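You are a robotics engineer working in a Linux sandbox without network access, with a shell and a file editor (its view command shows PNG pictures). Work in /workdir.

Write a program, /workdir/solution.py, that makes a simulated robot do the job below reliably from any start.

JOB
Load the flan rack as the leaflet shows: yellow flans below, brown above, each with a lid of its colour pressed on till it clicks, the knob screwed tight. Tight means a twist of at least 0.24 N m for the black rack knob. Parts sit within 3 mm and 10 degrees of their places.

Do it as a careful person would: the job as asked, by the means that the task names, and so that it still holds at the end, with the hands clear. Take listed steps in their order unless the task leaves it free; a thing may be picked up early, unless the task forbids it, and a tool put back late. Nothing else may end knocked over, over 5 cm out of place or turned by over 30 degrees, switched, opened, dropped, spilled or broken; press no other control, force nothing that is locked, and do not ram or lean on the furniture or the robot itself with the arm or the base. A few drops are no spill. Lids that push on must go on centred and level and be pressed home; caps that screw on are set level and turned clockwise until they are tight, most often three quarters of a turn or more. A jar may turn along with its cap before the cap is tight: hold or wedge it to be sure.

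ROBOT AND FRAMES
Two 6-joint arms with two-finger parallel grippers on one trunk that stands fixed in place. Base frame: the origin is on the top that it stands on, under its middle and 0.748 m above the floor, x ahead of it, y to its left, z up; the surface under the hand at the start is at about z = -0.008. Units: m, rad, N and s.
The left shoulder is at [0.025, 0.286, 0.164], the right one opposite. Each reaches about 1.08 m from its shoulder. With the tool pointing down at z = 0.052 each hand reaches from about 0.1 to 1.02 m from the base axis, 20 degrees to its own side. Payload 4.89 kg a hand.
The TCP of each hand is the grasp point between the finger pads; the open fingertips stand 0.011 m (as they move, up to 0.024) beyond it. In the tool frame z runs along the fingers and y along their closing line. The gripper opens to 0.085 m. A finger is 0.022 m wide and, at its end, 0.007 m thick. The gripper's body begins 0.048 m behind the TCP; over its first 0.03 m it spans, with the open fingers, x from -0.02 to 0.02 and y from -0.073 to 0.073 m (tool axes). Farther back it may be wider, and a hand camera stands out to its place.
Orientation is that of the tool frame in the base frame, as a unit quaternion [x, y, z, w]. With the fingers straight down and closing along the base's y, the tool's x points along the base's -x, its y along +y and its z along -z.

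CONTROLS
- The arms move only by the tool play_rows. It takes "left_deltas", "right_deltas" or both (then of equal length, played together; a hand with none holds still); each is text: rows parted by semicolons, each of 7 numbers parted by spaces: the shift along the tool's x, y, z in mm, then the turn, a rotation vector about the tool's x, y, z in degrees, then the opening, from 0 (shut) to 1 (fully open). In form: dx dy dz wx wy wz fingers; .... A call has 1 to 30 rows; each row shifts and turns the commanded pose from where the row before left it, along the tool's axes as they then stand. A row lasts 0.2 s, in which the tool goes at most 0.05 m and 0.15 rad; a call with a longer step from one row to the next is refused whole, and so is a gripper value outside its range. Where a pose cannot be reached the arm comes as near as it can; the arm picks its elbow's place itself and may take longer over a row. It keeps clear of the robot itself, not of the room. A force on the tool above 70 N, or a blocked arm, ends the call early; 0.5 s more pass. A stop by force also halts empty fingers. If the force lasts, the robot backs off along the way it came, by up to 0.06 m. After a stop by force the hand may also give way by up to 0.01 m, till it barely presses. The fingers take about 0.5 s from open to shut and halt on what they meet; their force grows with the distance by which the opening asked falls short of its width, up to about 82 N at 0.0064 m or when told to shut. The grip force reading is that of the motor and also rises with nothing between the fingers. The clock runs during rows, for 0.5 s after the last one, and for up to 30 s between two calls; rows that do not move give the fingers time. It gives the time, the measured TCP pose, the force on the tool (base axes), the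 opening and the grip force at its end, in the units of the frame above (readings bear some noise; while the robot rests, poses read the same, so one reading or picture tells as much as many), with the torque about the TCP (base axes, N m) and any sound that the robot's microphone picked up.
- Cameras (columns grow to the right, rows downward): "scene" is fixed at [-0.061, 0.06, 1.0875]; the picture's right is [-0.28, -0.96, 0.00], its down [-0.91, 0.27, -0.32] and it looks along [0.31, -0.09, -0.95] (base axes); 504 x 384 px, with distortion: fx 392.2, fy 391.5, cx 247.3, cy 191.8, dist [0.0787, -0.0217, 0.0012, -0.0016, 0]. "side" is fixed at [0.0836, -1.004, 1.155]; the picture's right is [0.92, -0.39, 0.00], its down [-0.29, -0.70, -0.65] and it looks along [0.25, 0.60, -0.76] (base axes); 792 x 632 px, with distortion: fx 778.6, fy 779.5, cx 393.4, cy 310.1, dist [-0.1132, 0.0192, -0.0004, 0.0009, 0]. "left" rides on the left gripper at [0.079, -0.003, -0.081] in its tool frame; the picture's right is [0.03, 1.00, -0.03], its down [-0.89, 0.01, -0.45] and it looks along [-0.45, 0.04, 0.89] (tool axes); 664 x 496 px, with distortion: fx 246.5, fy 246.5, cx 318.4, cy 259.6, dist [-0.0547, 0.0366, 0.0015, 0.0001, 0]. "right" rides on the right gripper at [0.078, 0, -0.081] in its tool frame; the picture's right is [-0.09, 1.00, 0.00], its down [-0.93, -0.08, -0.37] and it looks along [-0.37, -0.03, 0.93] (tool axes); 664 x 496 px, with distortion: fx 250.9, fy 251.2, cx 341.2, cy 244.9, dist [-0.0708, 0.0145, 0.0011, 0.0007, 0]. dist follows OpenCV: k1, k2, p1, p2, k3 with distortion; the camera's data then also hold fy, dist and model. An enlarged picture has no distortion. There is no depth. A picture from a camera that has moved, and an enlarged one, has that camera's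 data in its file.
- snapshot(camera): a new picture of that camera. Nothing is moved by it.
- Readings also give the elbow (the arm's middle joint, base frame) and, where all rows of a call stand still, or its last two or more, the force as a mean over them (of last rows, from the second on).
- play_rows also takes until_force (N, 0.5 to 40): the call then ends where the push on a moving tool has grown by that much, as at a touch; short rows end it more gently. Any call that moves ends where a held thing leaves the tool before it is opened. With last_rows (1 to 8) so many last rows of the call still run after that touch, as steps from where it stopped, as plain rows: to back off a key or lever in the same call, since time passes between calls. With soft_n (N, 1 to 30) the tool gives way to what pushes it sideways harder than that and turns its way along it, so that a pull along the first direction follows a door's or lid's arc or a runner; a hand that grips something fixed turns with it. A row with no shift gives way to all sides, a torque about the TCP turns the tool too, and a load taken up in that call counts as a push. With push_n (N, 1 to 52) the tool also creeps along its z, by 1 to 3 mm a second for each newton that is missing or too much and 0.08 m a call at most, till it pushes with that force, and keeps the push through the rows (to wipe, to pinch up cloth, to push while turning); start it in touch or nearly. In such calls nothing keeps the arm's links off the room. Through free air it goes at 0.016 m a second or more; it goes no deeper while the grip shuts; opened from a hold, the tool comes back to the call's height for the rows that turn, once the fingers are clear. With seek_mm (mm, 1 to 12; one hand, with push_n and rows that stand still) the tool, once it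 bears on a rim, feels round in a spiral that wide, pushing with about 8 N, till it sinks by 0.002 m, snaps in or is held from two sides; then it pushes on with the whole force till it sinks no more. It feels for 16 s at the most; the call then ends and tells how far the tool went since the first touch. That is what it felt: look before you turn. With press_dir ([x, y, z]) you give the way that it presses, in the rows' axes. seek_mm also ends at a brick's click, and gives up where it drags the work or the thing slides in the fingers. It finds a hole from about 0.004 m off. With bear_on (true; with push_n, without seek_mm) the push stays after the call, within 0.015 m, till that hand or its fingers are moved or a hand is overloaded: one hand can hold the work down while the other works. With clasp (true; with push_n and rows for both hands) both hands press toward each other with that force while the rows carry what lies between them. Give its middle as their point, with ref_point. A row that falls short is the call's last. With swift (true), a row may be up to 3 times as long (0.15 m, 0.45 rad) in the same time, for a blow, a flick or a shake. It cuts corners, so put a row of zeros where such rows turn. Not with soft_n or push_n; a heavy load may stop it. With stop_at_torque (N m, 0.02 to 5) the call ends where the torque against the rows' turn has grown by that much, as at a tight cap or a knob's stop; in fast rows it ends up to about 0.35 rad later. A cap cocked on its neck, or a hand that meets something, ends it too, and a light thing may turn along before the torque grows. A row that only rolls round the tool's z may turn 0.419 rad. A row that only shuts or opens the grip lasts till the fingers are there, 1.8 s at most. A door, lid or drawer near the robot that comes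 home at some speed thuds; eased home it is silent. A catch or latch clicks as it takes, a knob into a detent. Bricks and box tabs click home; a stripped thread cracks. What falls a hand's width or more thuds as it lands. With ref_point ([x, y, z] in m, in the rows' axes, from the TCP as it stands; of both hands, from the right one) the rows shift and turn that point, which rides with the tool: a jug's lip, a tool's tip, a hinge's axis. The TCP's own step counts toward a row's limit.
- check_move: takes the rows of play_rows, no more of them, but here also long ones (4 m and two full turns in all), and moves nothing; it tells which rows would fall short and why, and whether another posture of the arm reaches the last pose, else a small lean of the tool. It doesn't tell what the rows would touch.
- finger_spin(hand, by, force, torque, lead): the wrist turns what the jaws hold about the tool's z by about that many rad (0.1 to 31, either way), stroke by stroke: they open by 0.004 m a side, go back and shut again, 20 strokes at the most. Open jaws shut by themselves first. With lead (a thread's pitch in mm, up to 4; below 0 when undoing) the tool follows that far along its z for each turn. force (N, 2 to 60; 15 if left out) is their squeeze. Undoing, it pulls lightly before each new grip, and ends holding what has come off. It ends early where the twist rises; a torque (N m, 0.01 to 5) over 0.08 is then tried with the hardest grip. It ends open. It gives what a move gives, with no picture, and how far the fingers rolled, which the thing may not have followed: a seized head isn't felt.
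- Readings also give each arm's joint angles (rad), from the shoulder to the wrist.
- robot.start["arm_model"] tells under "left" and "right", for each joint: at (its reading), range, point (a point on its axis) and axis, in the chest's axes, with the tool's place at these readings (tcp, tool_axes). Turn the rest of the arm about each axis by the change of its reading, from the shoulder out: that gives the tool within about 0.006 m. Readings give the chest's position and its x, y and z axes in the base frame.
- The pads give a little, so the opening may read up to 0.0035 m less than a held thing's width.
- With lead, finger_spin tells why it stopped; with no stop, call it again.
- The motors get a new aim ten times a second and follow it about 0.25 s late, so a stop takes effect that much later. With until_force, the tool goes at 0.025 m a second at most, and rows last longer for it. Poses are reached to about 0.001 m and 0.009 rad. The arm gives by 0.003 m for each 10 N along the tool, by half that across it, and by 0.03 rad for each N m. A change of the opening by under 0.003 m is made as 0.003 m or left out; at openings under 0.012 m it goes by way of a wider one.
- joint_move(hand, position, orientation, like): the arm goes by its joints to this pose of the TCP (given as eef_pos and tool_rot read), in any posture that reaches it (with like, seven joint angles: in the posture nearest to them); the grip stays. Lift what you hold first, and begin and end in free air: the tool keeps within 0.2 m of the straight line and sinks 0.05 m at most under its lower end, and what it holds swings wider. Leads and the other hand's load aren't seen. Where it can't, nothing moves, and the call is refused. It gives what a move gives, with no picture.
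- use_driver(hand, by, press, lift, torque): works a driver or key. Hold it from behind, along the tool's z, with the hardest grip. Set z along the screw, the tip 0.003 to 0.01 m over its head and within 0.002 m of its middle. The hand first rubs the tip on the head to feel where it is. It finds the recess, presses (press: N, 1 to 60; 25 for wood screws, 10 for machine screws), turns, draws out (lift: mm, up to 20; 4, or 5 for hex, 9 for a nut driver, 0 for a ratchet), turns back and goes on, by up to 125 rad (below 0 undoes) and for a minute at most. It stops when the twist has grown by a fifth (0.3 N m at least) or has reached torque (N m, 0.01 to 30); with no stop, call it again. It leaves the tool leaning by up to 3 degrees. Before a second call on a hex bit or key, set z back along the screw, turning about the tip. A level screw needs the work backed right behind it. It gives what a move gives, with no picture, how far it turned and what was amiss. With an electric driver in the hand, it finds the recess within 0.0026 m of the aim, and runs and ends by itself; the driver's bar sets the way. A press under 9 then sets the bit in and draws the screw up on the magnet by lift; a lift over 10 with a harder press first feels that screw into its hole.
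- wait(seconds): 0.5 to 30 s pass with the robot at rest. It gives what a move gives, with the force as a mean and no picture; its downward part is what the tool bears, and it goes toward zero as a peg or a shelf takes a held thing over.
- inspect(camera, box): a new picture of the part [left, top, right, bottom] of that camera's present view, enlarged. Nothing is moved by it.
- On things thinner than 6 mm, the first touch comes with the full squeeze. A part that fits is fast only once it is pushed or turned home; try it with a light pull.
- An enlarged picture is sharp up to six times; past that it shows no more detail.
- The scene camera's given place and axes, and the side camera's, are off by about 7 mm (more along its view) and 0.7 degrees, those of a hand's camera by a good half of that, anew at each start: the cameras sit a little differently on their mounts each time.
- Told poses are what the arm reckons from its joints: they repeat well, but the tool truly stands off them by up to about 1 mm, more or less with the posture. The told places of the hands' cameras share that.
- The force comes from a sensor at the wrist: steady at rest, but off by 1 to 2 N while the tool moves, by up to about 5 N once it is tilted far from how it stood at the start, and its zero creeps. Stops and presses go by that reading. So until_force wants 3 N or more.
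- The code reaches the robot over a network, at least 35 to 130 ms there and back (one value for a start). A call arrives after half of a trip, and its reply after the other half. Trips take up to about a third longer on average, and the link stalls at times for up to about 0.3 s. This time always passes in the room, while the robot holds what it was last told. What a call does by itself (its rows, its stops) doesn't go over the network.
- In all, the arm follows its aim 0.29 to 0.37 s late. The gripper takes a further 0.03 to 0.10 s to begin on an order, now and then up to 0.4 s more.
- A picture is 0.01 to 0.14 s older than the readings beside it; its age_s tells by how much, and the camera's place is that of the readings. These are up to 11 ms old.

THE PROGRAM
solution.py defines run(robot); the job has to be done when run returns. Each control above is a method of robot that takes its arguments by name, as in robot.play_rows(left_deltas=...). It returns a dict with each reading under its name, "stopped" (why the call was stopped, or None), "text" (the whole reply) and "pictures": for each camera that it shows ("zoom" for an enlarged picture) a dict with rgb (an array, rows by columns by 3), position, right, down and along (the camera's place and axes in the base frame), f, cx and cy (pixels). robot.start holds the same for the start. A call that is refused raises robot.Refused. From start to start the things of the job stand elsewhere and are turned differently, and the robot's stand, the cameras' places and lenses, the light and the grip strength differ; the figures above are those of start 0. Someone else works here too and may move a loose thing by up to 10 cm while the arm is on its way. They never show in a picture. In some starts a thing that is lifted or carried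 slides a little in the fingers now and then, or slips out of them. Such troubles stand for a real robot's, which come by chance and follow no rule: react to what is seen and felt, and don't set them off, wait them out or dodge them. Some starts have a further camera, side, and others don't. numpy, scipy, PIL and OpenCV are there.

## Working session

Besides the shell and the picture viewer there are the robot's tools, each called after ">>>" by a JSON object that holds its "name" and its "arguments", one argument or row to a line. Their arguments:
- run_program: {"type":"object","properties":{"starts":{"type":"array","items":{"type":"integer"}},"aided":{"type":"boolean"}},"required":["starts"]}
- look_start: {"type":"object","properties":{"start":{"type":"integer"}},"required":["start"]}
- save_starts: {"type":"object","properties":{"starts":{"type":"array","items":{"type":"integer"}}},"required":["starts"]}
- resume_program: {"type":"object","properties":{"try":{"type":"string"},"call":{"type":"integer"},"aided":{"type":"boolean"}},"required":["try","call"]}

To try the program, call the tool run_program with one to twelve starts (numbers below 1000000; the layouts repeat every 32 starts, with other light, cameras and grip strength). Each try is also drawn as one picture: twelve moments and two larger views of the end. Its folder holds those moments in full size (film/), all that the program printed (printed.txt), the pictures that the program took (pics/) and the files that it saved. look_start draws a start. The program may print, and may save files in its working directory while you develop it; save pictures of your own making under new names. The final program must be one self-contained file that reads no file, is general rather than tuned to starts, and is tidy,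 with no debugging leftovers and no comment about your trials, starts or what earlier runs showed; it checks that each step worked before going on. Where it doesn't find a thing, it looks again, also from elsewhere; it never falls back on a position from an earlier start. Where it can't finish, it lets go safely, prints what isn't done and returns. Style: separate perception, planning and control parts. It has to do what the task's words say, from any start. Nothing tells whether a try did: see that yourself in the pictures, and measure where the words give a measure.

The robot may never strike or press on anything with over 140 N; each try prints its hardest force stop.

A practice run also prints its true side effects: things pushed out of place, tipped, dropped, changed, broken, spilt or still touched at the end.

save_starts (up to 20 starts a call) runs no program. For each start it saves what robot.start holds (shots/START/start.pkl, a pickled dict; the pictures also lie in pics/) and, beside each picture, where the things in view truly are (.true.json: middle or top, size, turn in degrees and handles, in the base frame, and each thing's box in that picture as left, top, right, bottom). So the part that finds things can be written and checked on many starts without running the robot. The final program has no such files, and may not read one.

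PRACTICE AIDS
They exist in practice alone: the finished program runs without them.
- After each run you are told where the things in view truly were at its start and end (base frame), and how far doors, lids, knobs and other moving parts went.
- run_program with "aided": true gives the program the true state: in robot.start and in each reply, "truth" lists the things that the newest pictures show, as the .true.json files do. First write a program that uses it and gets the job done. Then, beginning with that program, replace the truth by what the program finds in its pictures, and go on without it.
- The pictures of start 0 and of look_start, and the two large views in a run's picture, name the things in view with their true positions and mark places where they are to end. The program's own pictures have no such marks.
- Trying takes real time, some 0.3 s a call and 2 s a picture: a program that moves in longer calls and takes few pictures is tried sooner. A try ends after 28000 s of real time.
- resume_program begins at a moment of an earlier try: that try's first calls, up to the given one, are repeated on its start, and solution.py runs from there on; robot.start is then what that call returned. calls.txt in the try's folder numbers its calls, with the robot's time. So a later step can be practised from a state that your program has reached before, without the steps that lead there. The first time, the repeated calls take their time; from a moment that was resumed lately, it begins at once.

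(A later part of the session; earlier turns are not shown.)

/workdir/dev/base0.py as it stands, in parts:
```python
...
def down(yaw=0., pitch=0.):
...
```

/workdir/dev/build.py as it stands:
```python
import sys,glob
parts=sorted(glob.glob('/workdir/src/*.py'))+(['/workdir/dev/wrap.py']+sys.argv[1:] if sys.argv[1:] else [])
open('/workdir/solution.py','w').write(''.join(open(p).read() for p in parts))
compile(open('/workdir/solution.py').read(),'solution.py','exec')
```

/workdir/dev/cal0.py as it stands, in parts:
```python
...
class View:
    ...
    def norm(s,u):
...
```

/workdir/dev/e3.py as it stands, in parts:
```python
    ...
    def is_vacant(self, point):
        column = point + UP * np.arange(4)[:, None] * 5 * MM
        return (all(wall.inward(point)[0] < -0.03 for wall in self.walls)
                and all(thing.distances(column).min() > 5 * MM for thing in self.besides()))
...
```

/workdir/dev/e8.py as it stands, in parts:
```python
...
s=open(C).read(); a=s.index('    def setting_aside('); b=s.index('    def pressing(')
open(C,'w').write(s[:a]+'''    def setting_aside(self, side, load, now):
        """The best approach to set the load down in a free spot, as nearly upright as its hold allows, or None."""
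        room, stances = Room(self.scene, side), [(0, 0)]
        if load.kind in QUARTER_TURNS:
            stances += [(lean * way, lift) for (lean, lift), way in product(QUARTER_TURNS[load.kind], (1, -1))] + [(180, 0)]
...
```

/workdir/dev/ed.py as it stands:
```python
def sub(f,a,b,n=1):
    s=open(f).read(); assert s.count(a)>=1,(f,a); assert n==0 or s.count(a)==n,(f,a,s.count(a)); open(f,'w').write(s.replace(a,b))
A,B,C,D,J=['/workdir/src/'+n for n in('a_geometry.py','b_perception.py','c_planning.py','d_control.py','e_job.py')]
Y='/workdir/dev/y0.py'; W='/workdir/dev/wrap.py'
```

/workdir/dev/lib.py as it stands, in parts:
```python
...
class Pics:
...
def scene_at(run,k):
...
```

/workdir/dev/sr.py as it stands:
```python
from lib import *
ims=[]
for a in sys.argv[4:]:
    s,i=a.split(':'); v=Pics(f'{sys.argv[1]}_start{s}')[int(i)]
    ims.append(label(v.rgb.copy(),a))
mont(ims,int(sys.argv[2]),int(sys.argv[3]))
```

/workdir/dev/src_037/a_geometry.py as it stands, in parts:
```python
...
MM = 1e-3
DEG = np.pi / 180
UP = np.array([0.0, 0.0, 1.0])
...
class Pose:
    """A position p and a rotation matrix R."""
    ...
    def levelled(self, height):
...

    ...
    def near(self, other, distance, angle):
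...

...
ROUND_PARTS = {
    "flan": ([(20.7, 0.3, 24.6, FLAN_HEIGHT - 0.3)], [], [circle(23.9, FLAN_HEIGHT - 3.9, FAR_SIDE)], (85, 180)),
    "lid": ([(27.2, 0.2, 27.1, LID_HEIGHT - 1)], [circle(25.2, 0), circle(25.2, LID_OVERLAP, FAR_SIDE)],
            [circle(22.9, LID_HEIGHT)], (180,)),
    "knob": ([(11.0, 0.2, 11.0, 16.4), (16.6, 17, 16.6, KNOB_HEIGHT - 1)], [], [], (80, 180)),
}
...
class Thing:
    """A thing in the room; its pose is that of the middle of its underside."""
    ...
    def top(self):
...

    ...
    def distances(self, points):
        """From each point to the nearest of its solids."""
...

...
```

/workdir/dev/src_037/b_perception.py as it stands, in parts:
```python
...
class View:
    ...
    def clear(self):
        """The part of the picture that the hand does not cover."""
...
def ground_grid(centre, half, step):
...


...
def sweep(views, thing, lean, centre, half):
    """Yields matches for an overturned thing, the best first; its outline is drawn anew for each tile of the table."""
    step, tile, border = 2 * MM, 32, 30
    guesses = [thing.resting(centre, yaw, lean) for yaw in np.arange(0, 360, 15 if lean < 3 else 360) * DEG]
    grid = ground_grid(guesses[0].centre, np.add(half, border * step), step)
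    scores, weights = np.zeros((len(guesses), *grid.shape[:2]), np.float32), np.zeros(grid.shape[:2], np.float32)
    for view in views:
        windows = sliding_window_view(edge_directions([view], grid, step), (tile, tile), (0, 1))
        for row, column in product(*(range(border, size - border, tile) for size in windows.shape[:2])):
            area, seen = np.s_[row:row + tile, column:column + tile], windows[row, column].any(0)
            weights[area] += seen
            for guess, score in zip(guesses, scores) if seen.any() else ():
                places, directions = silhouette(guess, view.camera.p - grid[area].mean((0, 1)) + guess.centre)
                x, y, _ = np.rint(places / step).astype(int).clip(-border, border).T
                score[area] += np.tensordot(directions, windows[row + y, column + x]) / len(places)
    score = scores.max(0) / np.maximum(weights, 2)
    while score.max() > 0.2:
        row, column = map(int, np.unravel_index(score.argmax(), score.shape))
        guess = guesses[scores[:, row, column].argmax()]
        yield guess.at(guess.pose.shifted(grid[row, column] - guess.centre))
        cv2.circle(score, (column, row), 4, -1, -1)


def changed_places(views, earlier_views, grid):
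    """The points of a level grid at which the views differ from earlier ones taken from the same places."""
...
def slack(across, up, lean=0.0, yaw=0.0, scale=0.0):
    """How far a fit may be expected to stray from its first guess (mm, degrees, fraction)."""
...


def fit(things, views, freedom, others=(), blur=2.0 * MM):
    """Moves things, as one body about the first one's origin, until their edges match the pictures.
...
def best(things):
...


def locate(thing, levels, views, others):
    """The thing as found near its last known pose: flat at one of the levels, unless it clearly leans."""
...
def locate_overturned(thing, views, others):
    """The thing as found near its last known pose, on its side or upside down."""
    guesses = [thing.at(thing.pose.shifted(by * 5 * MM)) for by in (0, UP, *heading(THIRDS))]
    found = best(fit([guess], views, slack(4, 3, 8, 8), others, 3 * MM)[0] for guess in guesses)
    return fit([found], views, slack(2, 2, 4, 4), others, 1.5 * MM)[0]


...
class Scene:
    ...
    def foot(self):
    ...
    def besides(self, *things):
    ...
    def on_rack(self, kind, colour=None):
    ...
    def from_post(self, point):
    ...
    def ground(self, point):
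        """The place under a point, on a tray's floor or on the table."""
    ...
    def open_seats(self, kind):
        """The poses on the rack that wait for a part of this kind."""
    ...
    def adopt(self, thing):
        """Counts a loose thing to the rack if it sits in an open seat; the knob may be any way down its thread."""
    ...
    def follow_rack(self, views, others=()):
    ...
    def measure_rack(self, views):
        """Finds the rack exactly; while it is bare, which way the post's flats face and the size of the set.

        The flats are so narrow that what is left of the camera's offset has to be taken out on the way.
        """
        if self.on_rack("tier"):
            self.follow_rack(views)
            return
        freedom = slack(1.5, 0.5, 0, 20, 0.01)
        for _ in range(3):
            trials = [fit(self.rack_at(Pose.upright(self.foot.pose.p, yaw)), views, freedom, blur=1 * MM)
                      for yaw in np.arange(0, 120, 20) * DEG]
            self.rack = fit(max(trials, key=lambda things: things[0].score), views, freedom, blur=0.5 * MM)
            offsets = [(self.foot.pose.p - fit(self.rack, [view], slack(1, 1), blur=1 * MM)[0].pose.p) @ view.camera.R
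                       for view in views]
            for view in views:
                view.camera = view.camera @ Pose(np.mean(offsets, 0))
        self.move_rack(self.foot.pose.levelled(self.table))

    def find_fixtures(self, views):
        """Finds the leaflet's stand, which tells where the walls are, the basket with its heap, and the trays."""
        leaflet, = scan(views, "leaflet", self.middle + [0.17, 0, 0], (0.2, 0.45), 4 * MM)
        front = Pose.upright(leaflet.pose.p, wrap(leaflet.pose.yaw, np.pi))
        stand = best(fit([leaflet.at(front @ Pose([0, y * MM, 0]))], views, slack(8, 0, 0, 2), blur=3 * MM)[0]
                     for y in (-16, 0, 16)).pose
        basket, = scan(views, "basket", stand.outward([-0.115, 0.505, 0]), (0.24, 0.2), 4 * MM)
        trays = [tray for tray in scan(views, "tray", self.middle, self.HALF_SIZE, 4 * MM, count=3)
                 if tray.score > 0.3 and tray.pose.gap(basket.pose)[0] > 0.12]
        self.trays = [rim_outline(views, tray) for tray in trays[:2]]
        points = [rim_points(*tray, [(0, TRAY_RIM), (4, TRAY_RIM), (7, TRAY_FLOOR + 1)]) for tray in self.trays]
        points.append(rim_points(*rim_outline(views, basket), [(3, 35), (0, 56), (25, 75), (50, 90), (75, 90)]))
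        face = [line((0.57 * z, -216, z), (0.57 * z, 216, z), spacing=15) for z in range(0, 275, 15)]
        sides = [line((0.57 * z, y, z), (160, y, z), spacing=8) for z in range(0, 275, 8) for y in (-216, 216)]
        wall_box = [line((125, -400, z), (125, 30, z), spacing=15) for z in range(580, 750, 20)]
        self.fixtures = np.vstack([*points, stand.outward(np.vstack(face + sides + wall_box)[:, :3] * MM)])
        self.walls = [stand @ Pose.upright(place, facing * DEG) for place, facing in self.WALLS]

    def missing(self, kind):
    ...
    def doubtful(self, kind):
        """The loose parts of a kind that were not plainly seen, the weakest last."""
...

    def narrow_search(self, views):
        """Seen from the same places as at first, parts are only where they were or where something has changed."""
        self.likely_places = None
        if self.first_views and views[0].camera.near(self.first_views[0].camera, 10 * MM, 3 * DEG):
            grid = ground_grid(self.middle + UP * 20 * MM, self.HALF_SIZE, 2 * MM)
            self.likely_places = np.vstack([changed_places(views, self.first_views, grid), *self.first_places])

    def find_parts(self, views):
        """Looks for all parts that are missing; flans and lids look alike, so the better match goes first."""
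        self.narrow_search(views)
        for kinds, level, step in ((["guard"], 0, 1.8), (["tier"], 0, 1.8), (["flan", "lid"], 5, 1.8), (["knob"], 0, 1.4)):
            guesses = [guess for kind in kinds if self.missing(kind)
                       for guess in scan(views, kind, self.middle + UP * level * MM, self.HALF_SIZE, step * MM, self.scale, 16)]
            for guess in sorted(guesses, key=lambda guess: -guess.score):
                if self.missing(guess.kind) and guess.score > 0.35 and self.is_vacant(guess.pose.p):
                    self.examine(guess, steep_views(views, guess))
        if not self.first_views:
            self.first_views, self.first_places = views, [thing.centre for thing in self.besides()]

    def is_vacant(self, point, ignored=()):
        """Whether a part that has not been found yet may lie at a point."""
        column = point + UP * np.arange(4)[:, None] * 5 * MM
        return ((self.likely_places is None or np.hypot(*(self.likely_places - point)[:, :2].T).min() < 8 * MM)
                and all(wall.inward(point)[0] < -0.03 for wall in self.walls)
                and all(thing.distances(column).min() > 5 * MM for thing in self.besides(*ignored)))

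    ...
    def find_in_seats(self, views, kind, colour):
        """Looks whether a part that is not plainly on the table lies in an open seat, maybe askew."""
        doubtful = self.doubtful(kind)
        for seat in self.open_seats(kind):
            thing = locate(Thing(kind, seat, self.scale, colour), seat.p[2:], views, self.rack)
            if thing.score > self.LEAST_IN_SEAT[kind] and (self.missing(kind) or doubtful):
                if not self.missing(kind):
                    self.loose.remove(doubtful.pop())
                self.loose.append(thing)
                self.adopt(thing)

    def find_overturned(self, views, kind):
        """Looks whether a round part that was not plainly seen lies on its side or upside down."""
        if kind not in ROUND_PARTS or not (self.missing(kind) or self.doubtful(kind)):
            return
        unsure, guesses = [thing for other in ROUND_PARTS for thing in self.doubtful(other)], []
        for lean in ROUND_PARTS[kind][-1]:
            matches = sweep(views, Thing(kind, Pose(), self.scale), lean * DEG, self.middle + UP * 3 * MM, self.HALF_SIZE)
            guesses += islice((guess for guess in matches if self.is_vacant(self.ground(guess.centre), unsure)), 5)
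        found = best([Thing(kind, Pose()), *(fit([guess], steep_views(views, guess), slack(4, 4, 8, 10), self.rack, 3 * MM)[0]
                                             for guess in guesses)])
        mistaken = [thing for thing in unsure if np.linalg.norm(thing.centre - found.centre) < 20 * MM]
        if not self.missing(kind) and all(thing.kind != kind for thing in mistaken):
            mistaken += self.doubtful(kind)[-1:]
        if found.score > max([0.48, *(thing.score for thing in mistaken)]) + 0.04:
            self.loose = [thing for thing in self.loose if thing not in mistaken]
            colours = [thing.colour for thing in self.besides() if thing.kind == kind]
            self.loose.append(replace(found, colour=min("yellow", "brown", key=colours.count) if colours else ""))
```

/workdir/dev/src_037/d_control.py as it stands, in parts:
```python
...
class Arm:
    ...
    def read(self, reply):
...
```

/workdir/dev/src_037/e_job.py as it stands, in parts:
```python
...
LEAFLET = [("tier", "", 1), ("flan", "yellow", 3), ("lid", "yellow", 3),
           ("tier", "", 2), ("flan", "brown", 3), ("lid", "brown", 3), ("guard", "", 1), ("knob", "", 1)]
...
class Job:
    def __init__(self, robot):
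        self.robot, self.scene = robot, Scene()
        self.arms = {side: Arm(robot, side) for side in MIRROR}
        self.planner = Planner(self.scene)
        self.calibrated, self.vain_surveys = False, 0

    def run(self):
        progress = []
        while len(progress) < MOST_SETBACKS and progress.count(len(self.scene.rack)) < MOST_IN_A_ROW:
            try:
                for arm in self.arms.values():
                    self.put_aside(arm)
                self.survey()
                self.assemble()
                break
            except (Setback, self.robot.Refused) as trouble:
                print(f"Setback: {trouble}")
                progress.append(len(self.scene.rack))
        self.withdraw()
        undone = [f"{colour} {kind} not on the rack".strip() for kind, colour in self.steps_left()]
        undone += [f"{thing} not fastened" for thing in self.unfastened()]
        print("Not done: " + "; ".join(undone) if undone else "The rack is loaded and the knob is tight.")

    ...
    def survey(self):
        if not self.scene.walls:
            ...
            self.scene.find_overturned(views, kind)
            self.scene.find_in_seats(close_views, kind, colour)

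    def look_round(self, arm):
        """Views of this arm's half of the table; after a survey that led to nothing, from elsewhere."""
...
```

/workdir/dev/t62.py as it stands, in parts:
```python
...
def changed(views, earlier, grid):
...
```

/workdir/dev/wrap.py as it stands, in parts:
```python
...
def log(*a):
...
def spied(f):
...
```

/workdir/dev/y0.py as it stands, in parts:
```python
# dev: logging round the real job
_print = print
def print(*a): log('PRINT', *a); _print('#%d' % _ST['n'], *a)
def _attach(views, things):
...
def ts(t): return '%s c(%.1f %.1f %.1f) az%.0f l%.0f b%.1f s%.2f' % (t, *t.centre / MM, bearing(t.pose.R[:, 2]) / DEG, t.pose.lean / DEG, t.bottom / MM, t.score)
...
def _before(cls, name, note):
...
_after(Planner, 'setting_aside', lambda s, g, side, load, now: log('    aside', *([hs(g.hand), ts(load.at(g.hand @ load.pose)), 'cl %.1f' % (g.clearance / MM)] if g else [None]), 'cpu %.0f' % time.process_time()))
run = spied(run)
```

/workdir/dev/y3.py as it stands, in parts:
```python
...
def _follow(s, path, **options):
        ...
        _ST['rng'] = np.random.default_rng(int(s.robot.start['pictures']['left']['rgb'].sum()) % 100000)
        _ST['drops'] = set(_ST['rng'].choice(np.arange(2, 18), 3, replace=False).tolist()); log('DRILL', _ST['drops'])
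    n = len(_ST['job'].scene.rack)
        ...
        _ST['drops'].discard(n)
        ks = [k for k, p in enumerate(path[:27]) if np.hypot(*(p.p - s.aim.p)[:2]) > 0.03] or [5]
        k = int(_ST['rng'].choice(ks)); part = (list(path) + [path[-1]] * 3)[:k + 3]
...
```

```bash
cd /workdir/dev; export OMP_NUM_THREADS=1 OPENBLAS_NUM_THREADS=1; cat > t70.py <<'E'
from lib import *
def astray(sc,views,kind):
    thing=Thing(kind,Pose(),sc.scale); out=[]
    tops=sorted({round(t.top[2],3) for t in sc.rack if t.kind not in('post','tier')})
    levels=[tops[-1]]+[s.p[2] for s in sc.open_seats(kind)[:1] if kind=='flan']
    for z,lean in product(levels,ROUND_PARTS[kind][-1]):
        c=np.array([*sc.foot.pose.p[:2],z])
        free=lambda g: min(t.distances([g.centre])[0] for t in sc.besides())>3*MM
        for g in islice(filter(free,sweep(views,thing,lean*DEG,c,0.064)),3):
            f=locate_overturned(g,views,sc.rack)
            if free(f): out.append(f)
    return sorted(out,key=lambda t:-t.score)[:1]
for f in sorted(glob.glob(f'../runs/{sys.argv[1]}')):
    run=f.split('/')[-1]; txt=open(f+'/dev.txt').read(); P=Pics(run)
    for k,m in enumerate(re.finditer(r'  RACK .*\n((?:.*\n)*?)  STOCK',txt)):
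        if k==0 or k>5: continue
        sc,V=scene_at(run,k); Cv=[P[int(i)] for i in re.findall(r' pic (\d+)',m[1])]
        kind=[kd for kd,c,n in LEAFLET if len(sc.on_rack(kd,c))<n][0]
        if kind not in ROUND_PARTS: continue
        t0=time.time(); r=astray(sc,Cv,kind)
        print(run,k,len(sc.rack),kind,'missing',sc.missing(kind),*['%s l%.0f s%.2f'%(((t.centre-sc.foot.pose.p)/MM).round(),t.pose.lean/DEG,t.score) for t in r],'%.1fs'%(time.time()-t0),flush=True)
E
python t70.py '038_*'
```

```text
038_start1 3 5 flan missing 0 [-31.  38.  35.] l164 s0.27 5.4s
038_start1 4 15 lid missing 0 2.3s
038_start1 5 15 lid missing 0 2.4s
038_start10 1 5 flan missing 0 [-19.  42.  36.] l162 s0.31 6.3s
038_start10 2 10 flan missing 0 [-24. -33.  81.] l177 s0.26 7.1s
038_start10 3 10 flan missing 1 [44. -4. 84.] l175 s0.26 7.5s
038_start10 4 13 lid missing 0 2.3s
038_start10 5 14 lid missing 0 2.1s
038_start12 1 10 flan missing 0 [-20.  43.  84.] l156 s0.30 6.8s
038_start12 2 11 flan missing 0 [-21.  43.  86.] l156 s0.28 7.1s
038_start14 1 8 lid missing 0 1.6s
038_start14 2 8 lid missing 0 1.4s
038_start14 3 8 lid missing 0 1.5s
038_start14 5 10 flan missing 0 [35.  1. 82.] l171 s0.27 7.3s
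038_start18 2 3 flan missing 1 [39. 38. 30.] l178 s0.48 5.5s
038_start18 3 3 flan missing 0 [39. 38. 30.] l179 s0.48 5.4s
038_start18 4 5 flan missing 1 [39. 43. 30.] l179 s0.53 6.6s
038_start18 5 5 flan missing 0 [39. 43. 30.] l178 s0.49 6.4s
038_start3 1 6 lid missing 0 2.1s
038_start3 2 14 lid missing 0 3.0s
038_start3 3 15 lid missing 0 3.1s
038_start5 2 10 flan missing 1 [  8. -44.  81.] l174 s0.25 7.6s
038_start5 3 11 flan missing 2 [  9. -44.  93.] l170 s0.39 8.0s
038_start5 4 12 flan missing 0 [-24.  10.  91.] l90 s0.25 7.5s
038_start5 5 12 flan missing 1 [-38.  17.  91.] l87 s0.24 6.9s
038_start8 1 6 lid missing 0 1.9s
038_start8 2 6 lid missing 0 1.7s
038_start8 3 11 flan missing 1 [-27. -32.  81.] l92 s0.25 8.4s
038_start8 4 15 lid missing 0 2.4s
```

```bash
cd /workdir/dev; export OMP_NUM_THREADS=1 OPENBLAS_NUM_THREADS=1; for s in 5 14 18; do grep -A3 "RACK" ../runs/038_start$s/dev.txt | grep -o "pic [0-9]*" | tr '\n' ' '; echo; done; sed -n '/DROP brown flan row 18/,$p' ../runs/038_start5/dev.txt | grep -E "locate|PRINT|OVERT" | head -12 | cut -c1-150
```

```text
pic 10 pic 28 pic 85 pic 108 pic 123 pic 138 pic 153 pic 172 pic 187 pic 206 
pic 10 pic 60 pic 78 pic 98 pic 119 pic 142 pic 196 pic 211 pic 228 pic 243 pic 258 pic 273 
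pic 10 pic 28 pic 51 pic 68 pic 93 pic 112 pic 127 pic 150 pic 165 pic 188 
PRINT Setback: DROP brown flan
  OVERTURNED brown flan c(145.8 342.9 22.1) az91 l88 b-2.6 s0.62
    locate brown flan (182.1 13.2 68.9 y159.9 l0.0) moved [-9.12 15.94  0.  ] dyaw 0.0 score 0.21 sc 0.999
    locate brown flan (241.5 -61.8 68.9 y159.9 l0.0) moved [0.92 0.04 0.  ] dyaw 0.0 score 0.70 sc 0.995
PRINT Setback: no brown flan is in sight and in reach
  OVERTURNED brown flan c(183.0 432.5 25.2) az100 l84 b1.6 s0.65
    locate brown flan (181.6 12.1 68.9 y160.2 l0.0) moved [-9.36 15.11  0.  ] dyaw 0.0 score 0.21 sc 0.991
PRINT Setback: no brown flan is in sight and in reach
  OVERTURNED brown flan c(182.8 434.2 22.0) az100 l85 b-2.1 s0.57
    locate brown flan (181.6 13.3 68.9 y160.3 l0.0) moved [-9.42 16.19  0.  ] dyaw 0.0 score 0.20 sc 1.007
PRINT Setback: no brown flan is in sight and in reach
  OVERTURNED brown flan c(409.6 -486.4 25.9) az131 l176 b3.4 s0.59
```

```bash
cd /workdir/dev; export OMP_NUM_THREADS=1 OPENBLAS_NUM_THREADS=1; python sr.py 038 3 500 5:123 5:140 14:196 14:198 18:51 18:95
```

```text
(no output)
```

View /workdir/dev/m.png

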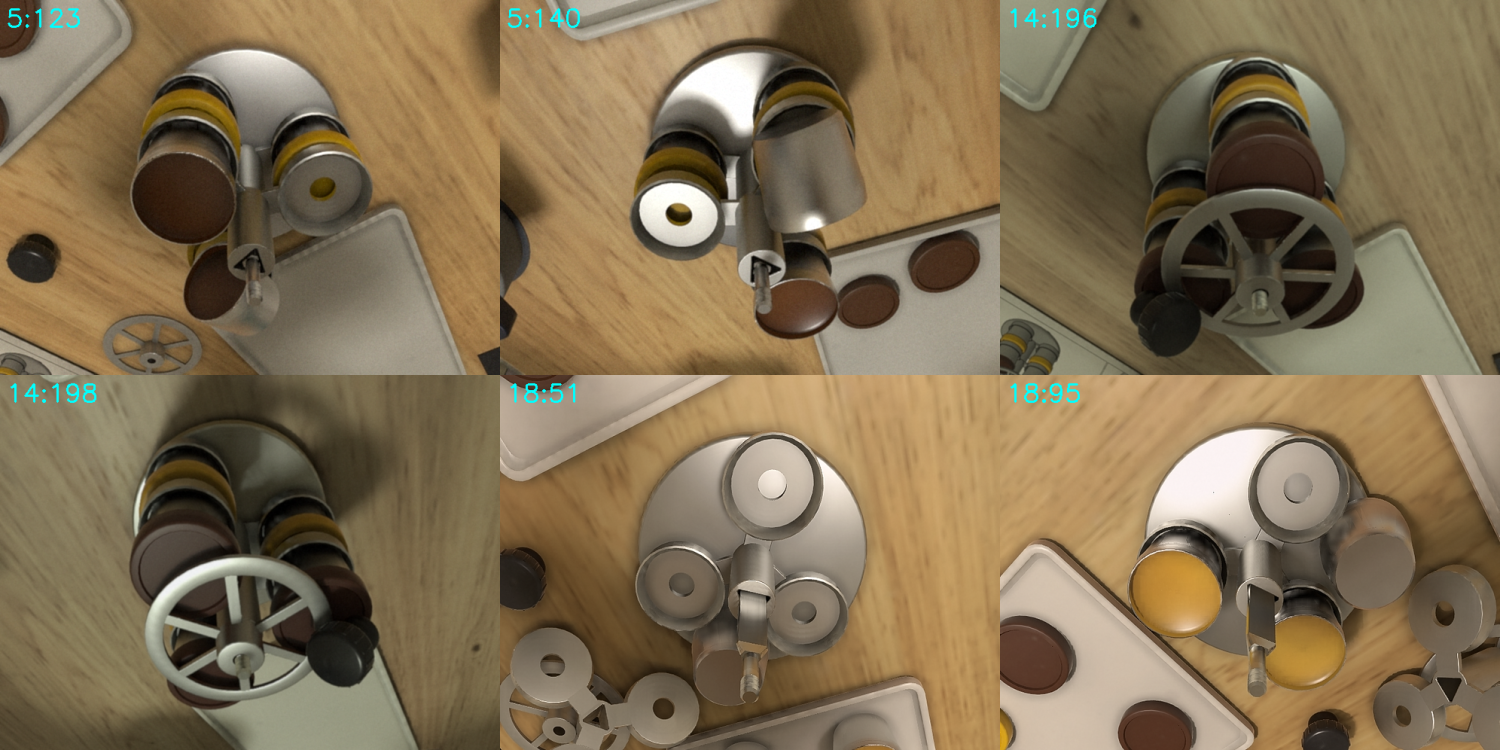

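```bash
cd /workdir/dev; export OMP_NUM_THREADS=1 OPENBLAS_NUM_THREADS=1; python - <<'E'
from ed import *
sub(B,"np.arange(0, 360, 15 if lean < 3 else 360)","np.arange(0, 360, 15 if np.sin(lean) > 0.1 else 360)")
E
sed -n '/DROP brown flan row 18/,$p' ../runs/038_start5/dev.txt | grep -E -A22 "STOCK" | head -24 | cut -c1-100
cat > t71.py <<'E'
from lib import *
def astray(sc,views,kind):
    thing=Thing(kind,Pose(),sc.scale); out=[]
    levels={round(t.top[2],3) for t in sc.rack[-4:] if t.kind in('flan','lid')}|{round(sc.foot.top[2],3)}
    levels|={round(t.pose.p[2]+3*MM,3) for t in sc.on_rack('guard')}|{round(s.p[2]+3*MM,3) for s in sc.open_seats('flan')}
    for z,lean in product(levels,(0,*ROUND_PARTS[kind][-1])):
        c=np.array([*sc.foot.pose.p[:2],z])
        free=lambda g: min(t.distances([g.centre])[0] for t in sc.besides())>3*MM
        for g in islice(filter(free,sweep(views,thing,lean*DEG,c,0.064)),2):
            f=locate_overturned(g,views,sc.rack)
            if free(f): out.append(f)
    return sorted(out,key=lambda t:-t.score)[:3]
for a in sys.argv[1:]:
    run,k=a.split(':'); k=int(k); txt=open(f'../runs/{run}/dev.txt').read(); P=Pics(run)
    m=list(re.finditer(r'  RACK .*\n((?:.*\n)*?)  STOCK',txt))[k]
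    sc,V=scene_at(run,k); Cv=[P[int(i)] for i in re.findall(r' pic (\d+)',m[1])]
    if run.endswith('start5'): sc.rack=[t for t in sc.rack if not(t.kind=='flan' and t.colour=='brown' and t.pose.p[0]>.26)]
    kind=[kd for kd,c,n in LEAFLET if len(sc.on_rack(kd,c))<n][0]
    t0=time.time(); r=astray(sc,Cv,kind)
    print(run,k,len(sc.rack),kind,'missing',sc.missing(kind),*['%s l%.0f s%.2f'%(((t.centre-sc.foot.pose.p)/MM).round(),t.pose.lean/DEG,t.score) for t in r],'%.1fs'%(time.time()-t0),flush=True)
E
python t71.py 038_start5:4 038_start5:5 038_start14:6 038_start14:7 038_start18:2 038_start10:6
```

```text
  STOCK table -0.7 scale 1.001 trays 2 wall (683.2 17.9 -0.7 y7.8 l0.0)
      R foot (233.0 -18.1 -0.7 y39.9 l0.0) 0.57
      R post (233.0 -18.1 -0.7 y39.9 l0.0) 0.57
      R tier (233.0 -18.1 10.9 y39.8 l0.0) 0.65
      R yellow flan (267.2 10.2 14.8 y62.6 l0.0) 0.77
      R yellow flan (240.3 -61.9 14.8 y-58.0 l0.0) 0.69
      R yellow flan (191.9 -2.8 14.8 y-178.2 l0.0) 0.72
      R yellow lid (267.1 10.2 48.7 y1.8 l0.0) 0.62
      R yellow lid (240.8 -62.3 48.7 y-57.8 l0.0) 0.54
      R yellow lid (192.4 -3.5 48.7 y-137.9 l0.0) 0.62
      R tier (233.0 -18.1 65.0 y159.9 l0.0) 0.67
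      R brown flan (269.4 11.2 68.9 y2.7 l0.0) 0.74
        guard (429.1 93.6 -0.7 y38.2 l0.0) 0.70
        brown lid (340.1 -364.1 5.3 y0.0 l0.0) 0.64
        brown lid (355.1 -147.3 5.3 y-0.0 l0.0) 0.60
        brown lid (289.7 -170.9 5.3 y0.0 l0.0) 0.63
        knob (409.6 -54.7 -0.7 y0.0 l0.0) 0.81
  OVERTURNED brown flan c(145.8 342.9 22.1) az91 l88 b-2.6 s0.62
    locate brown flan (182.1 13.2 68.9 y159.9 l0.0) moved [-9.12 15.94  0.  ] dyaw 0.0 score 0.21 sc
    locate brown flan (241.5 -61.8 68.9 y159.9 l0.0) moved [0.92 0.04 0.  ] dyaw 0.0 score 0.70 sc 0
    grasp brown flan left None
PRINT Setback: no brown flan is in sight and in reach
#414 t863  left=30 (374.5 367.7 279.5 y-7.2 t0.6) F [ 0.1  0.2 -1.2] T [0.   0.01 0.  ] w85.3 g0  
--
038_start5 4 11 flan missing 1 [33. 31. 95.] l75 s0.49 [33. 31. 95.] l75 s0.49 [33. 31. 95.] l75 s0.49 14.7s
038_start5 5 11 flan missing 2 [33. 31. 95.] l75 s0.48 [33. 31. 95.] l75 s0.48 [33. 31. 95.] l75 s0.48 15.1s
038_start14 6 17 knob missing 1 [ 53. -12. 131.] l36 s0.63 [ 53. -12. 131.] l36 s0.63 [ 13. -50.  33.] l70 s0.33 12.3s
038_start14 7 17 knob missing 1 [ 53. -12. 131.] l37 s0.65 [ 53. -12. 131.] l36 s0.65 [ 53. -12. 131.] l36 s0.64 12.0s
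038_start18 2 3 flan missing 1 [39. 38. 30.] l178 s0.48 [39. 37. 31.] l179 s0.45 [43. 39. 24.] l18 s0.33 6.4s
038_start10 6 17 knob missing 0 [-31.  -7.  35.] l81 s0.37 [21. 46. 25.] l172 s0.31 [28. 47. 33.] l6 s0.30 12.0s
```

```bash
cd /workdir/dev; export OMP_NUM_THREADS=1 OPENBLAS_NUM_THREADS=1; python - <<'E'
from ed import *
sub(B,'''        """Seen from the same places as at first, parts are only where they were or where something has changed."""
        self.likely_places = None
        if self.first_views and views[0].camera.near(self.first_views[0].camera, 10 * MM, 3 * DEG):
            grid = ground_grid(self.middle + UP * 20 * MM, self.HALF_SIZE, 2 * MM)
            self.likely_places = np.vstack([changed_places(views, self.first_views, grid), *self.first_places])
''','''        """Parts are only where they were or where something has changed; tells whether these views show where."""
        if not (self.first_views and views[0].camera.near(self.first_views[0].camera, 10 * MM, 3 * DEG)):
            return False
        grid = ground_grid(self.middle + UP * 20 * MM, self.HALF_SIZE, 2 * MM)
        self.likely_places = np.vstack([changed_places(views, self.first_views, grid), *self.first_places])
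        return True

    def is_likely(self, point):
        return self.likely_places is None or np.hypot(*(self.likely_places - point)[:, :2].T).min() < 8 * MM
''')
sub(B,"        self.narrow_search(views)\n","        narrowed = self.narrow_search(views)\n")
sub(B,'''            for guess in sorted(guesses, key=lambda guess: -guess.score):
                if self.missing(guess.kind) and guess.score > 0.35 and self.is_vacant(guess.pose.p):
''','''            guesses = [guess for guess in guesses if guess.score > 0.35 and (not narrowed or self.is_likely(guess.pose.p))]
            for guess in sorted(guesses, key=lambda guess: -guess.score):
                if self.missing(guess.kind) and self.is_vacant(guess.pose.p):
''')
sub(B,'''        return ((self.likely_places is None or np.hypot(*(self.likely_places - point)[:, :2].T).min() < 8 * MM)
                and all(wall.inward''','''        return (all(wall.inward''')
sub(B,'''            guesses += islice((guess for guess in matches if self.is_vacant(self.ground(guess.centre), unsure)), 5)
''','''            guesses += islice((guess for guess in matches
                               if self.is_likely(guess.centre) and self.is_vacant(self.ground(guess.centre), unsure)), 5)
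''')
sub(B,'''        doubtful = self.doubtful(kind)
        for seat in self.open_seats(kind):
            thing = locate(Thing(kind, seat, self.scale, colour), seat.p[2:], views, self.rack)
            if thing.score > self.LEAST_IN_SEAT[kind] and (self.missing(kind) or doubtful):
                if not self.missing(kind):
                    self.loose.remove(doubtful.pop())
                self.loose.append(thing)
                self.adopt(thing)
''','''        for seat in self.open_seats(kind):
            thing = locate(Thing(kind, seat, self.scale, colour), seat.p[2:], views, self.rack)
            if thing.score > self.LEAST_IN_SEAT[kind] and self.is_sought(kind):
                self.take_in(thing)

    def find_astray(self, views, kind, colour):
        """Looks whether a round part that is not plainly elsewhere has come to rest anywhere on the rack."""
        def is_free(thing):
            return all(other.distances([thing.centre])[0] > 3 * MM for other in self.rack)

        if kind not in ROUND_PARTS or not self.is_sought(kind):
            return
        part, guesses = Thing(kind, Pose(), self.scale, colour), []
        rests = [thing.top for thing in [self.foot, *self.rack[-4:]] if thing.kind in ("foot", "flan", "lid")]
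        rests += [seat.p + UP * 3 * MM for seat in self.open_seats("flan")]
        for level, lean in product({round(rest[2], 3) for rest in rests}, (0, *ROUND_PARTS[kind][-1])):
            guesses += islice(filter(is_free, sweep(views, part, lean * DEG, self.foot.pose.levelled(level).p, 0.064)), 2)
        found = best([part, *filter(is_free, (locate_freely(guess, views, self.rack) for guess in guesses))])
        if found.score > self.LEAST_IN_SEAT[kind] + 0.1:
            self.loose = [thing for thing in self.loose if np.linalg.norm(thing.centre - found.centre) > 25 * MM]
            self.take_in(found)

    def take_in(self, thing):
        """Takes a part found on the rack for a missing one, else for the most doubtful one."""
        if not self.missing(thing.kind):
            self.loose.remove(self.doubtful(thing.kind)[-1])
        self.loose.append(thing)
        self.adopt(thing)
''')
sub(B,"if kind not in ROUND_PARTS or not (self.missing(kind) or self.doubtful(kind)):","if kind not in ROUND_PARTS or not self.is_sought(kind):")
sub(B,'''    def narrow_search(self''','''    def is_sought(self, kind):
        return bool(self.missing(kind) or self.doubtful(kind))

    def narrow_search(self''')
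sub(B,"locate_overturned","locate_freely",0); sub(Y,"locate_overturned","locate_freely",0)
sub(B,'"""The thing as found near its last known pose, on its side or upside down."""','"""The thing as found near its last known pose, whichever way up it lies."""')
sub(B,'''            self.follow_rack(views)
            return
''','''            self.follow_rack(views)
            self.drop_unseated(views)
            return
''')
sub(B,'''    def find_fixtures(self''','''    def drop_unseated(self, views):
        """No longer counts open flans to the rack that have been knocked out of their cups."""
        for flan, seat in product(self.on_rack("flan"), self.open_seats("lid")):
            if np.linalg.norm(seat.p - flan.top) < 0.02:
                if fit([flan], views, slack(1, 1), self.rack)[0].score < self.LEAST_IN_SEAT["flan"]:
                    self.rack.remove(flan)

    def find_fixtures(self''')
sub(J,'''            self.scene.find_in_seats(close_views, kind, colour)
''','''            self.scene.find_in_seats(close_views, kind, colour)
            self.scene.find_astray(close_views, kind, colour)
''')
sub(Y,"run = spied(run)","_before(Scene, 'take_in', lambda s, t: log('  TAKE IN', ts(t)))\nrun = spied(run)")
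E
cat > t72.py <<'E'
from lib import *
_lf=locate_freely; S=[]
def locate_freely(*a):
    r=_lf(*a)
    if all(o.distances([r.centre])[0]>3*MM for o in a[2]): S.append(r)
    return r
for f in sorted(glob.glob(f'../runs/{sys.argv[1]}')):
    run=f.split('/')[-1]; txt=open(f+'/dev.txt').read(); P=None
    for k,m in enumerate(re.finditer(r'  RACK .*\n((?:.*\n)*?)  STOCK',txt)):
        if k==0 or k>6: continue
        P=P or Pics(run)
        sc,V=scene_at(run,k); Cv=[P[int(i)] for i in re.findall(r' pic (\d+)',m[1])]
        fl=['%.2f'%fit([a],Cv,slack(1,1),sc.rack)[0].score for a,s in product(sc.on_rack('flan'),sc.open_seats('lid')) if np.linalg.norm(s.p-a.top)<.02]
        sc.drop_unseated(Cv)
        left=[(kd,c) for kd,c,n in LEAFLET if len(sc.on_rack(kd,c))<n]
        if not left or left[0][0] not in ROUND_PARTS: continue
        kind,c=left[0]; sc.loose=[]; sc.find_in_seats(Cv,kind,c); n=len(sc.loose); S.clear()
        sc.find_astray(Cv,kind,c)
        print(run,k,len(sc.rack),kind,n,len(sc.loose),*['%s l%.0f s%.2f'%(((t.centre-sc.foot.pose.p)/MM).round(),t.pose.lean/DEG,t.score) for t in sorted(S,key=lambda t:-t.score)[:1]],'flans',*fl,flush=True)
E
(python t72.py '038_*' > a.txt 2>&1 &  python t72.py '03[0347]_*' > b.txt 2>&1; wait); cat a.txt b.txt
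```

```text
038_start1 3 5 flan 0 0 flans 0.88 0.89
038_start1 4 15 lid 0 0 flans 0.90
038_start1 5 15 lid 0 0 flans 0.89
038_start10 1 5 flan 0 0 flans 0.89 0.89
038_start10 2 10 flan 0 0 flans
038_start10 3 10 flan 0 0 flans
038_start10 4 13 lid 0 0 flans 0.90 0.90 0.90
038_start10 5 14 lid 0 1 flans 0.90 0.90
038_start10 6 17 knob 0 0 flans
038_start12 1 10 flan 0 0 flans
038_start12 2 11 flan 0 0 flans 0.89
038_start14 1 8 lid 0 0 flans 0.90
038_start14 2 8 lid 0 0 flans 0.90
038_start14 3 8 lid 0 0 flans 0.90
038_start14 5 10 flan 0 0 flans
038_start14 6 17 knob 0 1 flans
038_start18 2 3 flan 1 2 flans
038_start18 3 3 flan 1 2 flans
038_start18 4 5 flan 1 2 flans 0.87 0.87
038_start18 5 5 flan 1 2 flans 0.87 0.88
038_start18 6 5 flan 1 2 flans 0.87 0.87
038_start3 1 6 lid 0 0 flans 0.89 0.90 0.89
038_start3 2 14 lid 0 0 flans 0.90 0.90
038_start3 3 15 lid 0 0 flans 0.90
038_start5 2 10 flan 0 0 flans
038_start5 3 11 flan 0 1 flans 0.15
038_start5 4 12 flan 0 0 flans 0.52 0.90
038_start5 5 12 flan 0 0 flans 0.53 0.90
038_start5 6 12 flan 0 0 flans 0.52 0.90
038_start8 1 6 lid 0 0 flans 0.88 0.89 0.89
038_start8 2 6 lid 0 0 flans 0.88 0.90 0.90
038_start8 3 11 flan 0 0 flans 0.89
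038_start8 4 15 lid 0 0 flans 0.89
030_start37 1 4 flan 0 0 flans 0.90
030_start37 2 10 flan 0 0 flans
033_start33 1 5 flan 0 0 flans 0.89 0.90
033_start38 1 3 flan 0 0 flans
033_start42 1 8 lid 0 0 flans 0.89
033_start44 1 6 lid 0 0 flans 0.89 0.89 0.89
033_start44 2 6 lid 0 0 flans 0.89 0.89 0.89
033_start44 3 6 lid 0 0 flans 0.89 0.89 0.89
033_start44 4 6 lid 0 0 flans 0.89 0.89 0.89
033_start45 1 5 flan 0 0 flans 0.88 0.88
033_start46 1 12 flan 0 0 flans 0.96
033_start46 2 12 flan 0 0 flans 0.91
033_start47 1 5 flan 1 1 flans 0.90 0.88
034_start36 1 7 lid 0 0 flans 0.89 0.88
034_start36 2 8 lid 0 0 flans 0.89
034_start36 3 8 lid 0 0 flans 0.90
034_start36 4 8 lid 0 0 flans 0.89
034_start36 5 8 lid 0 0 flans 0.90
034_start49 1 7 lid 0 0 flans 0.66 0.70
034_start53 1 5 flan 0 0 flans 0.90 0.90
034_start56 1 11 flan 0 0 flans 0.90
034_start56 2 11 flan 0 0 flans 0.90
034_start56 3 11 flan 0 0 flans 0.90
034_start56 4 12 flan 0 0 flans 0.90 0.89
034_start56 5 12 flan 0 0 flans 0.90 0.90
034_start56 6 12 flan 0 0 flans 0.90 0.90
034_start61 1 5 flan 0 0 flans 0.88 0.88
034_start61 2 6 lid 0 0 flans 0.87 0.88 0.90
034_start61 3 7 lid 0 0 flans 0.88 0.88
034_start61 4 7 lid 0 0 flans 0.87 0.88
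037_start39 1 8 lid 0 0 flans 0.89
037_start61 1 13 lid 0 0 flans 0.77 0.76 0.85
```

```bash
cd /workdir/dev; export OMP_NUM_THREADS=1 OPENBLAS_NUM_THREADS=1; python - <<'E'
from ed import *
sub(B,'''        for flan, seat in product(self.on_rack("flan"), self.open_seats("lid")):
            if np.linalg.norm(seat.p - flan.top) < 0.02:
                if fit([flan], views, slack(1, 1), self.rack)[0].score < self.LEAST_IN_SEAT["flan"]:
                    self.rack.remove(flan)
''','''        for flan, seat in product(self.on_rack("flan"), self.open_seats("lid")):
            if (np.linalg.norm(seat.p - flan.top) < 0.02
                    and fit([flan], views, slack(1, 1), self.besides(flan))[0].score < 0.25):
                self.rack.remove(flan)
''')
sub('t72.py',"slack(1,1),sc.rack)","slack(1,1),sc.besides(a))")
sub('t72.py',"for f in sorted","import lib; lib.locate_freely=locate_freely\nfor f in sorted")
sub('t72.py',"k>6","k>6 or (k in(2,4) and '038' not in run)")
E
(python t72.py '038_*' > a.txt 2>&1 &  python t72.py '03[0347]_*' > b.txt 2>&1; wait); cat a.txt b.txt | sed 's/_start/:/'
```

```text
038:1 3 5 flan 0 0 [-30.  38.  34.] l158 s0.28 flans 0.62 0.62
038:1 4 15 lid 0 0 [ 60. -70.   8.] l172 s0.23 flans 0.67
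038:1 5 15 lid 0 0 [ 60. -70.   7.] l172 s0.24 flans 0.66
038:10 1 5 flan 0 0 [-24.  39.  37.] l162 s0.30 flans 0.61 0.63
038:10 2 10 flan 0 0 [39. -4. 87.] l90 s0.24 flans
038:10 3 10 flan 0 0 [41. -5. 85.] l93 s0.25 flans
038:10 4 13 lid 0 0 [ 23. -34.  16.] l175 s0.34 flans 0.70 0.67 0.70
038:10 5 14 lid 0 1 [ 67. -74.   6.] l2 s0.80 flans 0.66 0.64
038:10 6 17 knob 0 0 [-31.  -7.  35.] l81 s0.37 flans
038:12 1 10 flan 0 0 [37.  1. 92.] l88 s0.25 flans
038:12 2 11 flan 0 0 [ 28. -31.  29.] l172 s0.39 flans 0.67
038:14 1 8 lid 0 0 flans 0.60
038:14 2 8 lid 0 0 flans 0.60
038:14 3 8 lid 0 0 [-29. -41.  60.] l21 s0.21 flans 0.58
038:14 5 10 flan 0 0 [35. 30. 36.] l82 s0.31 flans
038:14 6 17 knob 0 1 [ 53. -12. 131.] l36 s0.63 flans
038:18 2 3 flan 1 2 [39. 38. 30.] l178 s0.48 flans
038:18 3 3 flan 1 2 [39. 38. 30.] l179 s0.48 flans
038:18 4 5 flan 1 2 [39. 43. 30.] l179 s0.53 flans 0.62 0.62
038:18 5 5 flan 1 2 [39. 43. 30.] l178 s0.49 flans 0.62 0.61
038:18 6 5 flan 1 2 [39. 43. 30.] l179 s0.50 flans 0.62 0.63
038:3 1 6 lid 0 0 flans 0.60 0.60 0.62
038:3 2 14 lid 0 0 [ 7. 43. 16.] l170 s0.27 flans 0.69 0.69
038:3 3 15 lid 0 0 flans 0.66
038:5 2 10 flan 0 0 [ 7. 45. 32.] l79 s0.29 flans
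038:5 3 11 flan 0 1 [33. 31. 95.] l75 s0.46 flans 0.20
038:5 4 11 flan 0 1 [33. 31. 95.] l75 s0.49 flans 0.20 0.64
038:5 5 11 flan 0 1 [33. 31. 95.] l75 s0.48 flans 0.21 0.64
038:5 6 11 flan 0 1 [33. 31. 95.] l76 s0.46 flans 0.19 0.66
038:8 1 6 lid 0 0 [19. 37. 16.] l170 s0.26 flans 0.69 0.69 0.66
038:8 2 6 lid 0 0 [19. 36. 16.] l171 s0.27 flans 0.68 0.68 0.66
038:8 3 11 flan 0 0 [ 15. -36.  36.] l80 s0.26 flans 0.65
038:8 4 15 lid 0 0 flans 0.79
030:37 1 4 flan 0 0 [38. 29. 38.] l163 s0.28 flans 0.56
033:33 1 5 flan 0 0 [39. 10. 73.] l166 s0.28 flans 0.64 0.61
033:38 1 3 flan 0 0 [-32. -35.  28.] l157 s0.32 flans
033:42 1 8 lid 0 0 flans 0.56
033:44 1 6 lid 0 0 [24. 33. 15.] l163 s0.25 flans 0.61 0.59 0.61
033:44 3 6 lid 0 0 flans 0.62 0.59 0.61
033:45 1 5 flan 0 0 [-21.  44.  37.] l160 s0.31 flans 0.61 0.61
033:46 1 12 flan 0 0 [ 44.  -8. 130.] l179 s0.28 flans 0.66
033:47 1 5 flan 1 1 [-31.  30.  35.] l162 s0.27 flans 0.62 0.63
034:36 1 7 lid 0 0 flans 0.62 0.61
034:36 3 8 lid 0 0 flans 0.64
034:36 5 8 lid 0 0 flans 0.61
034:49 1 7 lid 0 0 flans 0.61 0.65
034:53 1 5 flan 0 0 [-36. -19.  32.] l156 s0.27 flans 0.55 0.57
034:56 1 11 flan 0 0 [25. 40. 35.] l174 s0.32 flans 0.60
034:56 3 11 flan 0 0 [26. 39. 33.] l173 s0.31 flans 0.61
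034:56 5 12 flan 0 0 [24. 36. 30.] l177 s0.34 flans 0.65 0.66
034:56 6 12 flan 0 0 [27. 39. 33.] l174 s0.28 flans 0.63 0.66
034:61 1 5 flan 0 0 [-4. 46. 37.] l158 s0.32 flans 0.60 0.61
034:61 3 7 lid 0 0 flans 0.61 0.61
037:39 1 8 lid 0 0 [-42.  -6.  17.] l168 s0.20 flans 0.69
037:61 1 13 lid 0 0 flans 0.68 0.68 0.69
```

```bash
cd /workdir/dev; export OMP_NUM_THREADS=1 OPENBLAS_NUM_THREADS=1; python - <<'E'
from ed import *
sub(B,"self.besides(flan))[0].score < 0.25):",'self.besides(flan))[0].score < self.LEAST_IN_SEAT["flan"]):')
sub(B,'''            return all(other.distances([thing.centre])[0] > 3 * MM for other in self.rack)
''','''            return (self.from_post(thing.centre) < self.foot.radius + 10 * MM
                    and all(other.distances([thing.centre])[0] > 3 * MM for other in self.rack))
''')
sub(B,"if found.score > self.LEAST_IN_SEAT[kind] + 0.1:","if found.score > max(self.LEAST_IN_SEAT[kind], 0.43):")
sub(J,'''            except (Setback, self.robot.Refused) as trouble:
                print(f"Setback: {trouble}")''','''            except self.troubles as trouble:
                print(f"Setback: {trouble}")''')
sub(J,"except (Setback, self.robot.Refused) as trouble:","except self.troubles as trouble:")
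sub(J,'''        self.calibrated, self.vain_surveys = False, 0
''','''        self.calibrated, self.vain_surveys = False, 0
        self.troubles = (Setback, robot.Refused, ArithmeticError, ValueError, cv2.error)
''')
# drill: only round parts, near the rack
sub('y3.py',"np.arange(2, 18), 3,","[3,4,5,6,7,8,10,11,12,13,14,15,17], 4,")
sub('y3.py',"if np.hypot(*(p.p - s.aim.p)[:2]) > 0.03]","if _ST['job'].scene.from_post(p.p) < 0.14]")
sub(Y,"def print(*a): log('PRINT', *a);","def print(*a): sys.exc_info()[0] in (None, Setback) or log(traceback.format_exc()); log('PRINT', *a);")
sub(Y,"_print = print","import sys\n_print = print")
E
cd ..; python dev/build.py dev/y0.py dev/y3.py
```

```text
(no output)
```

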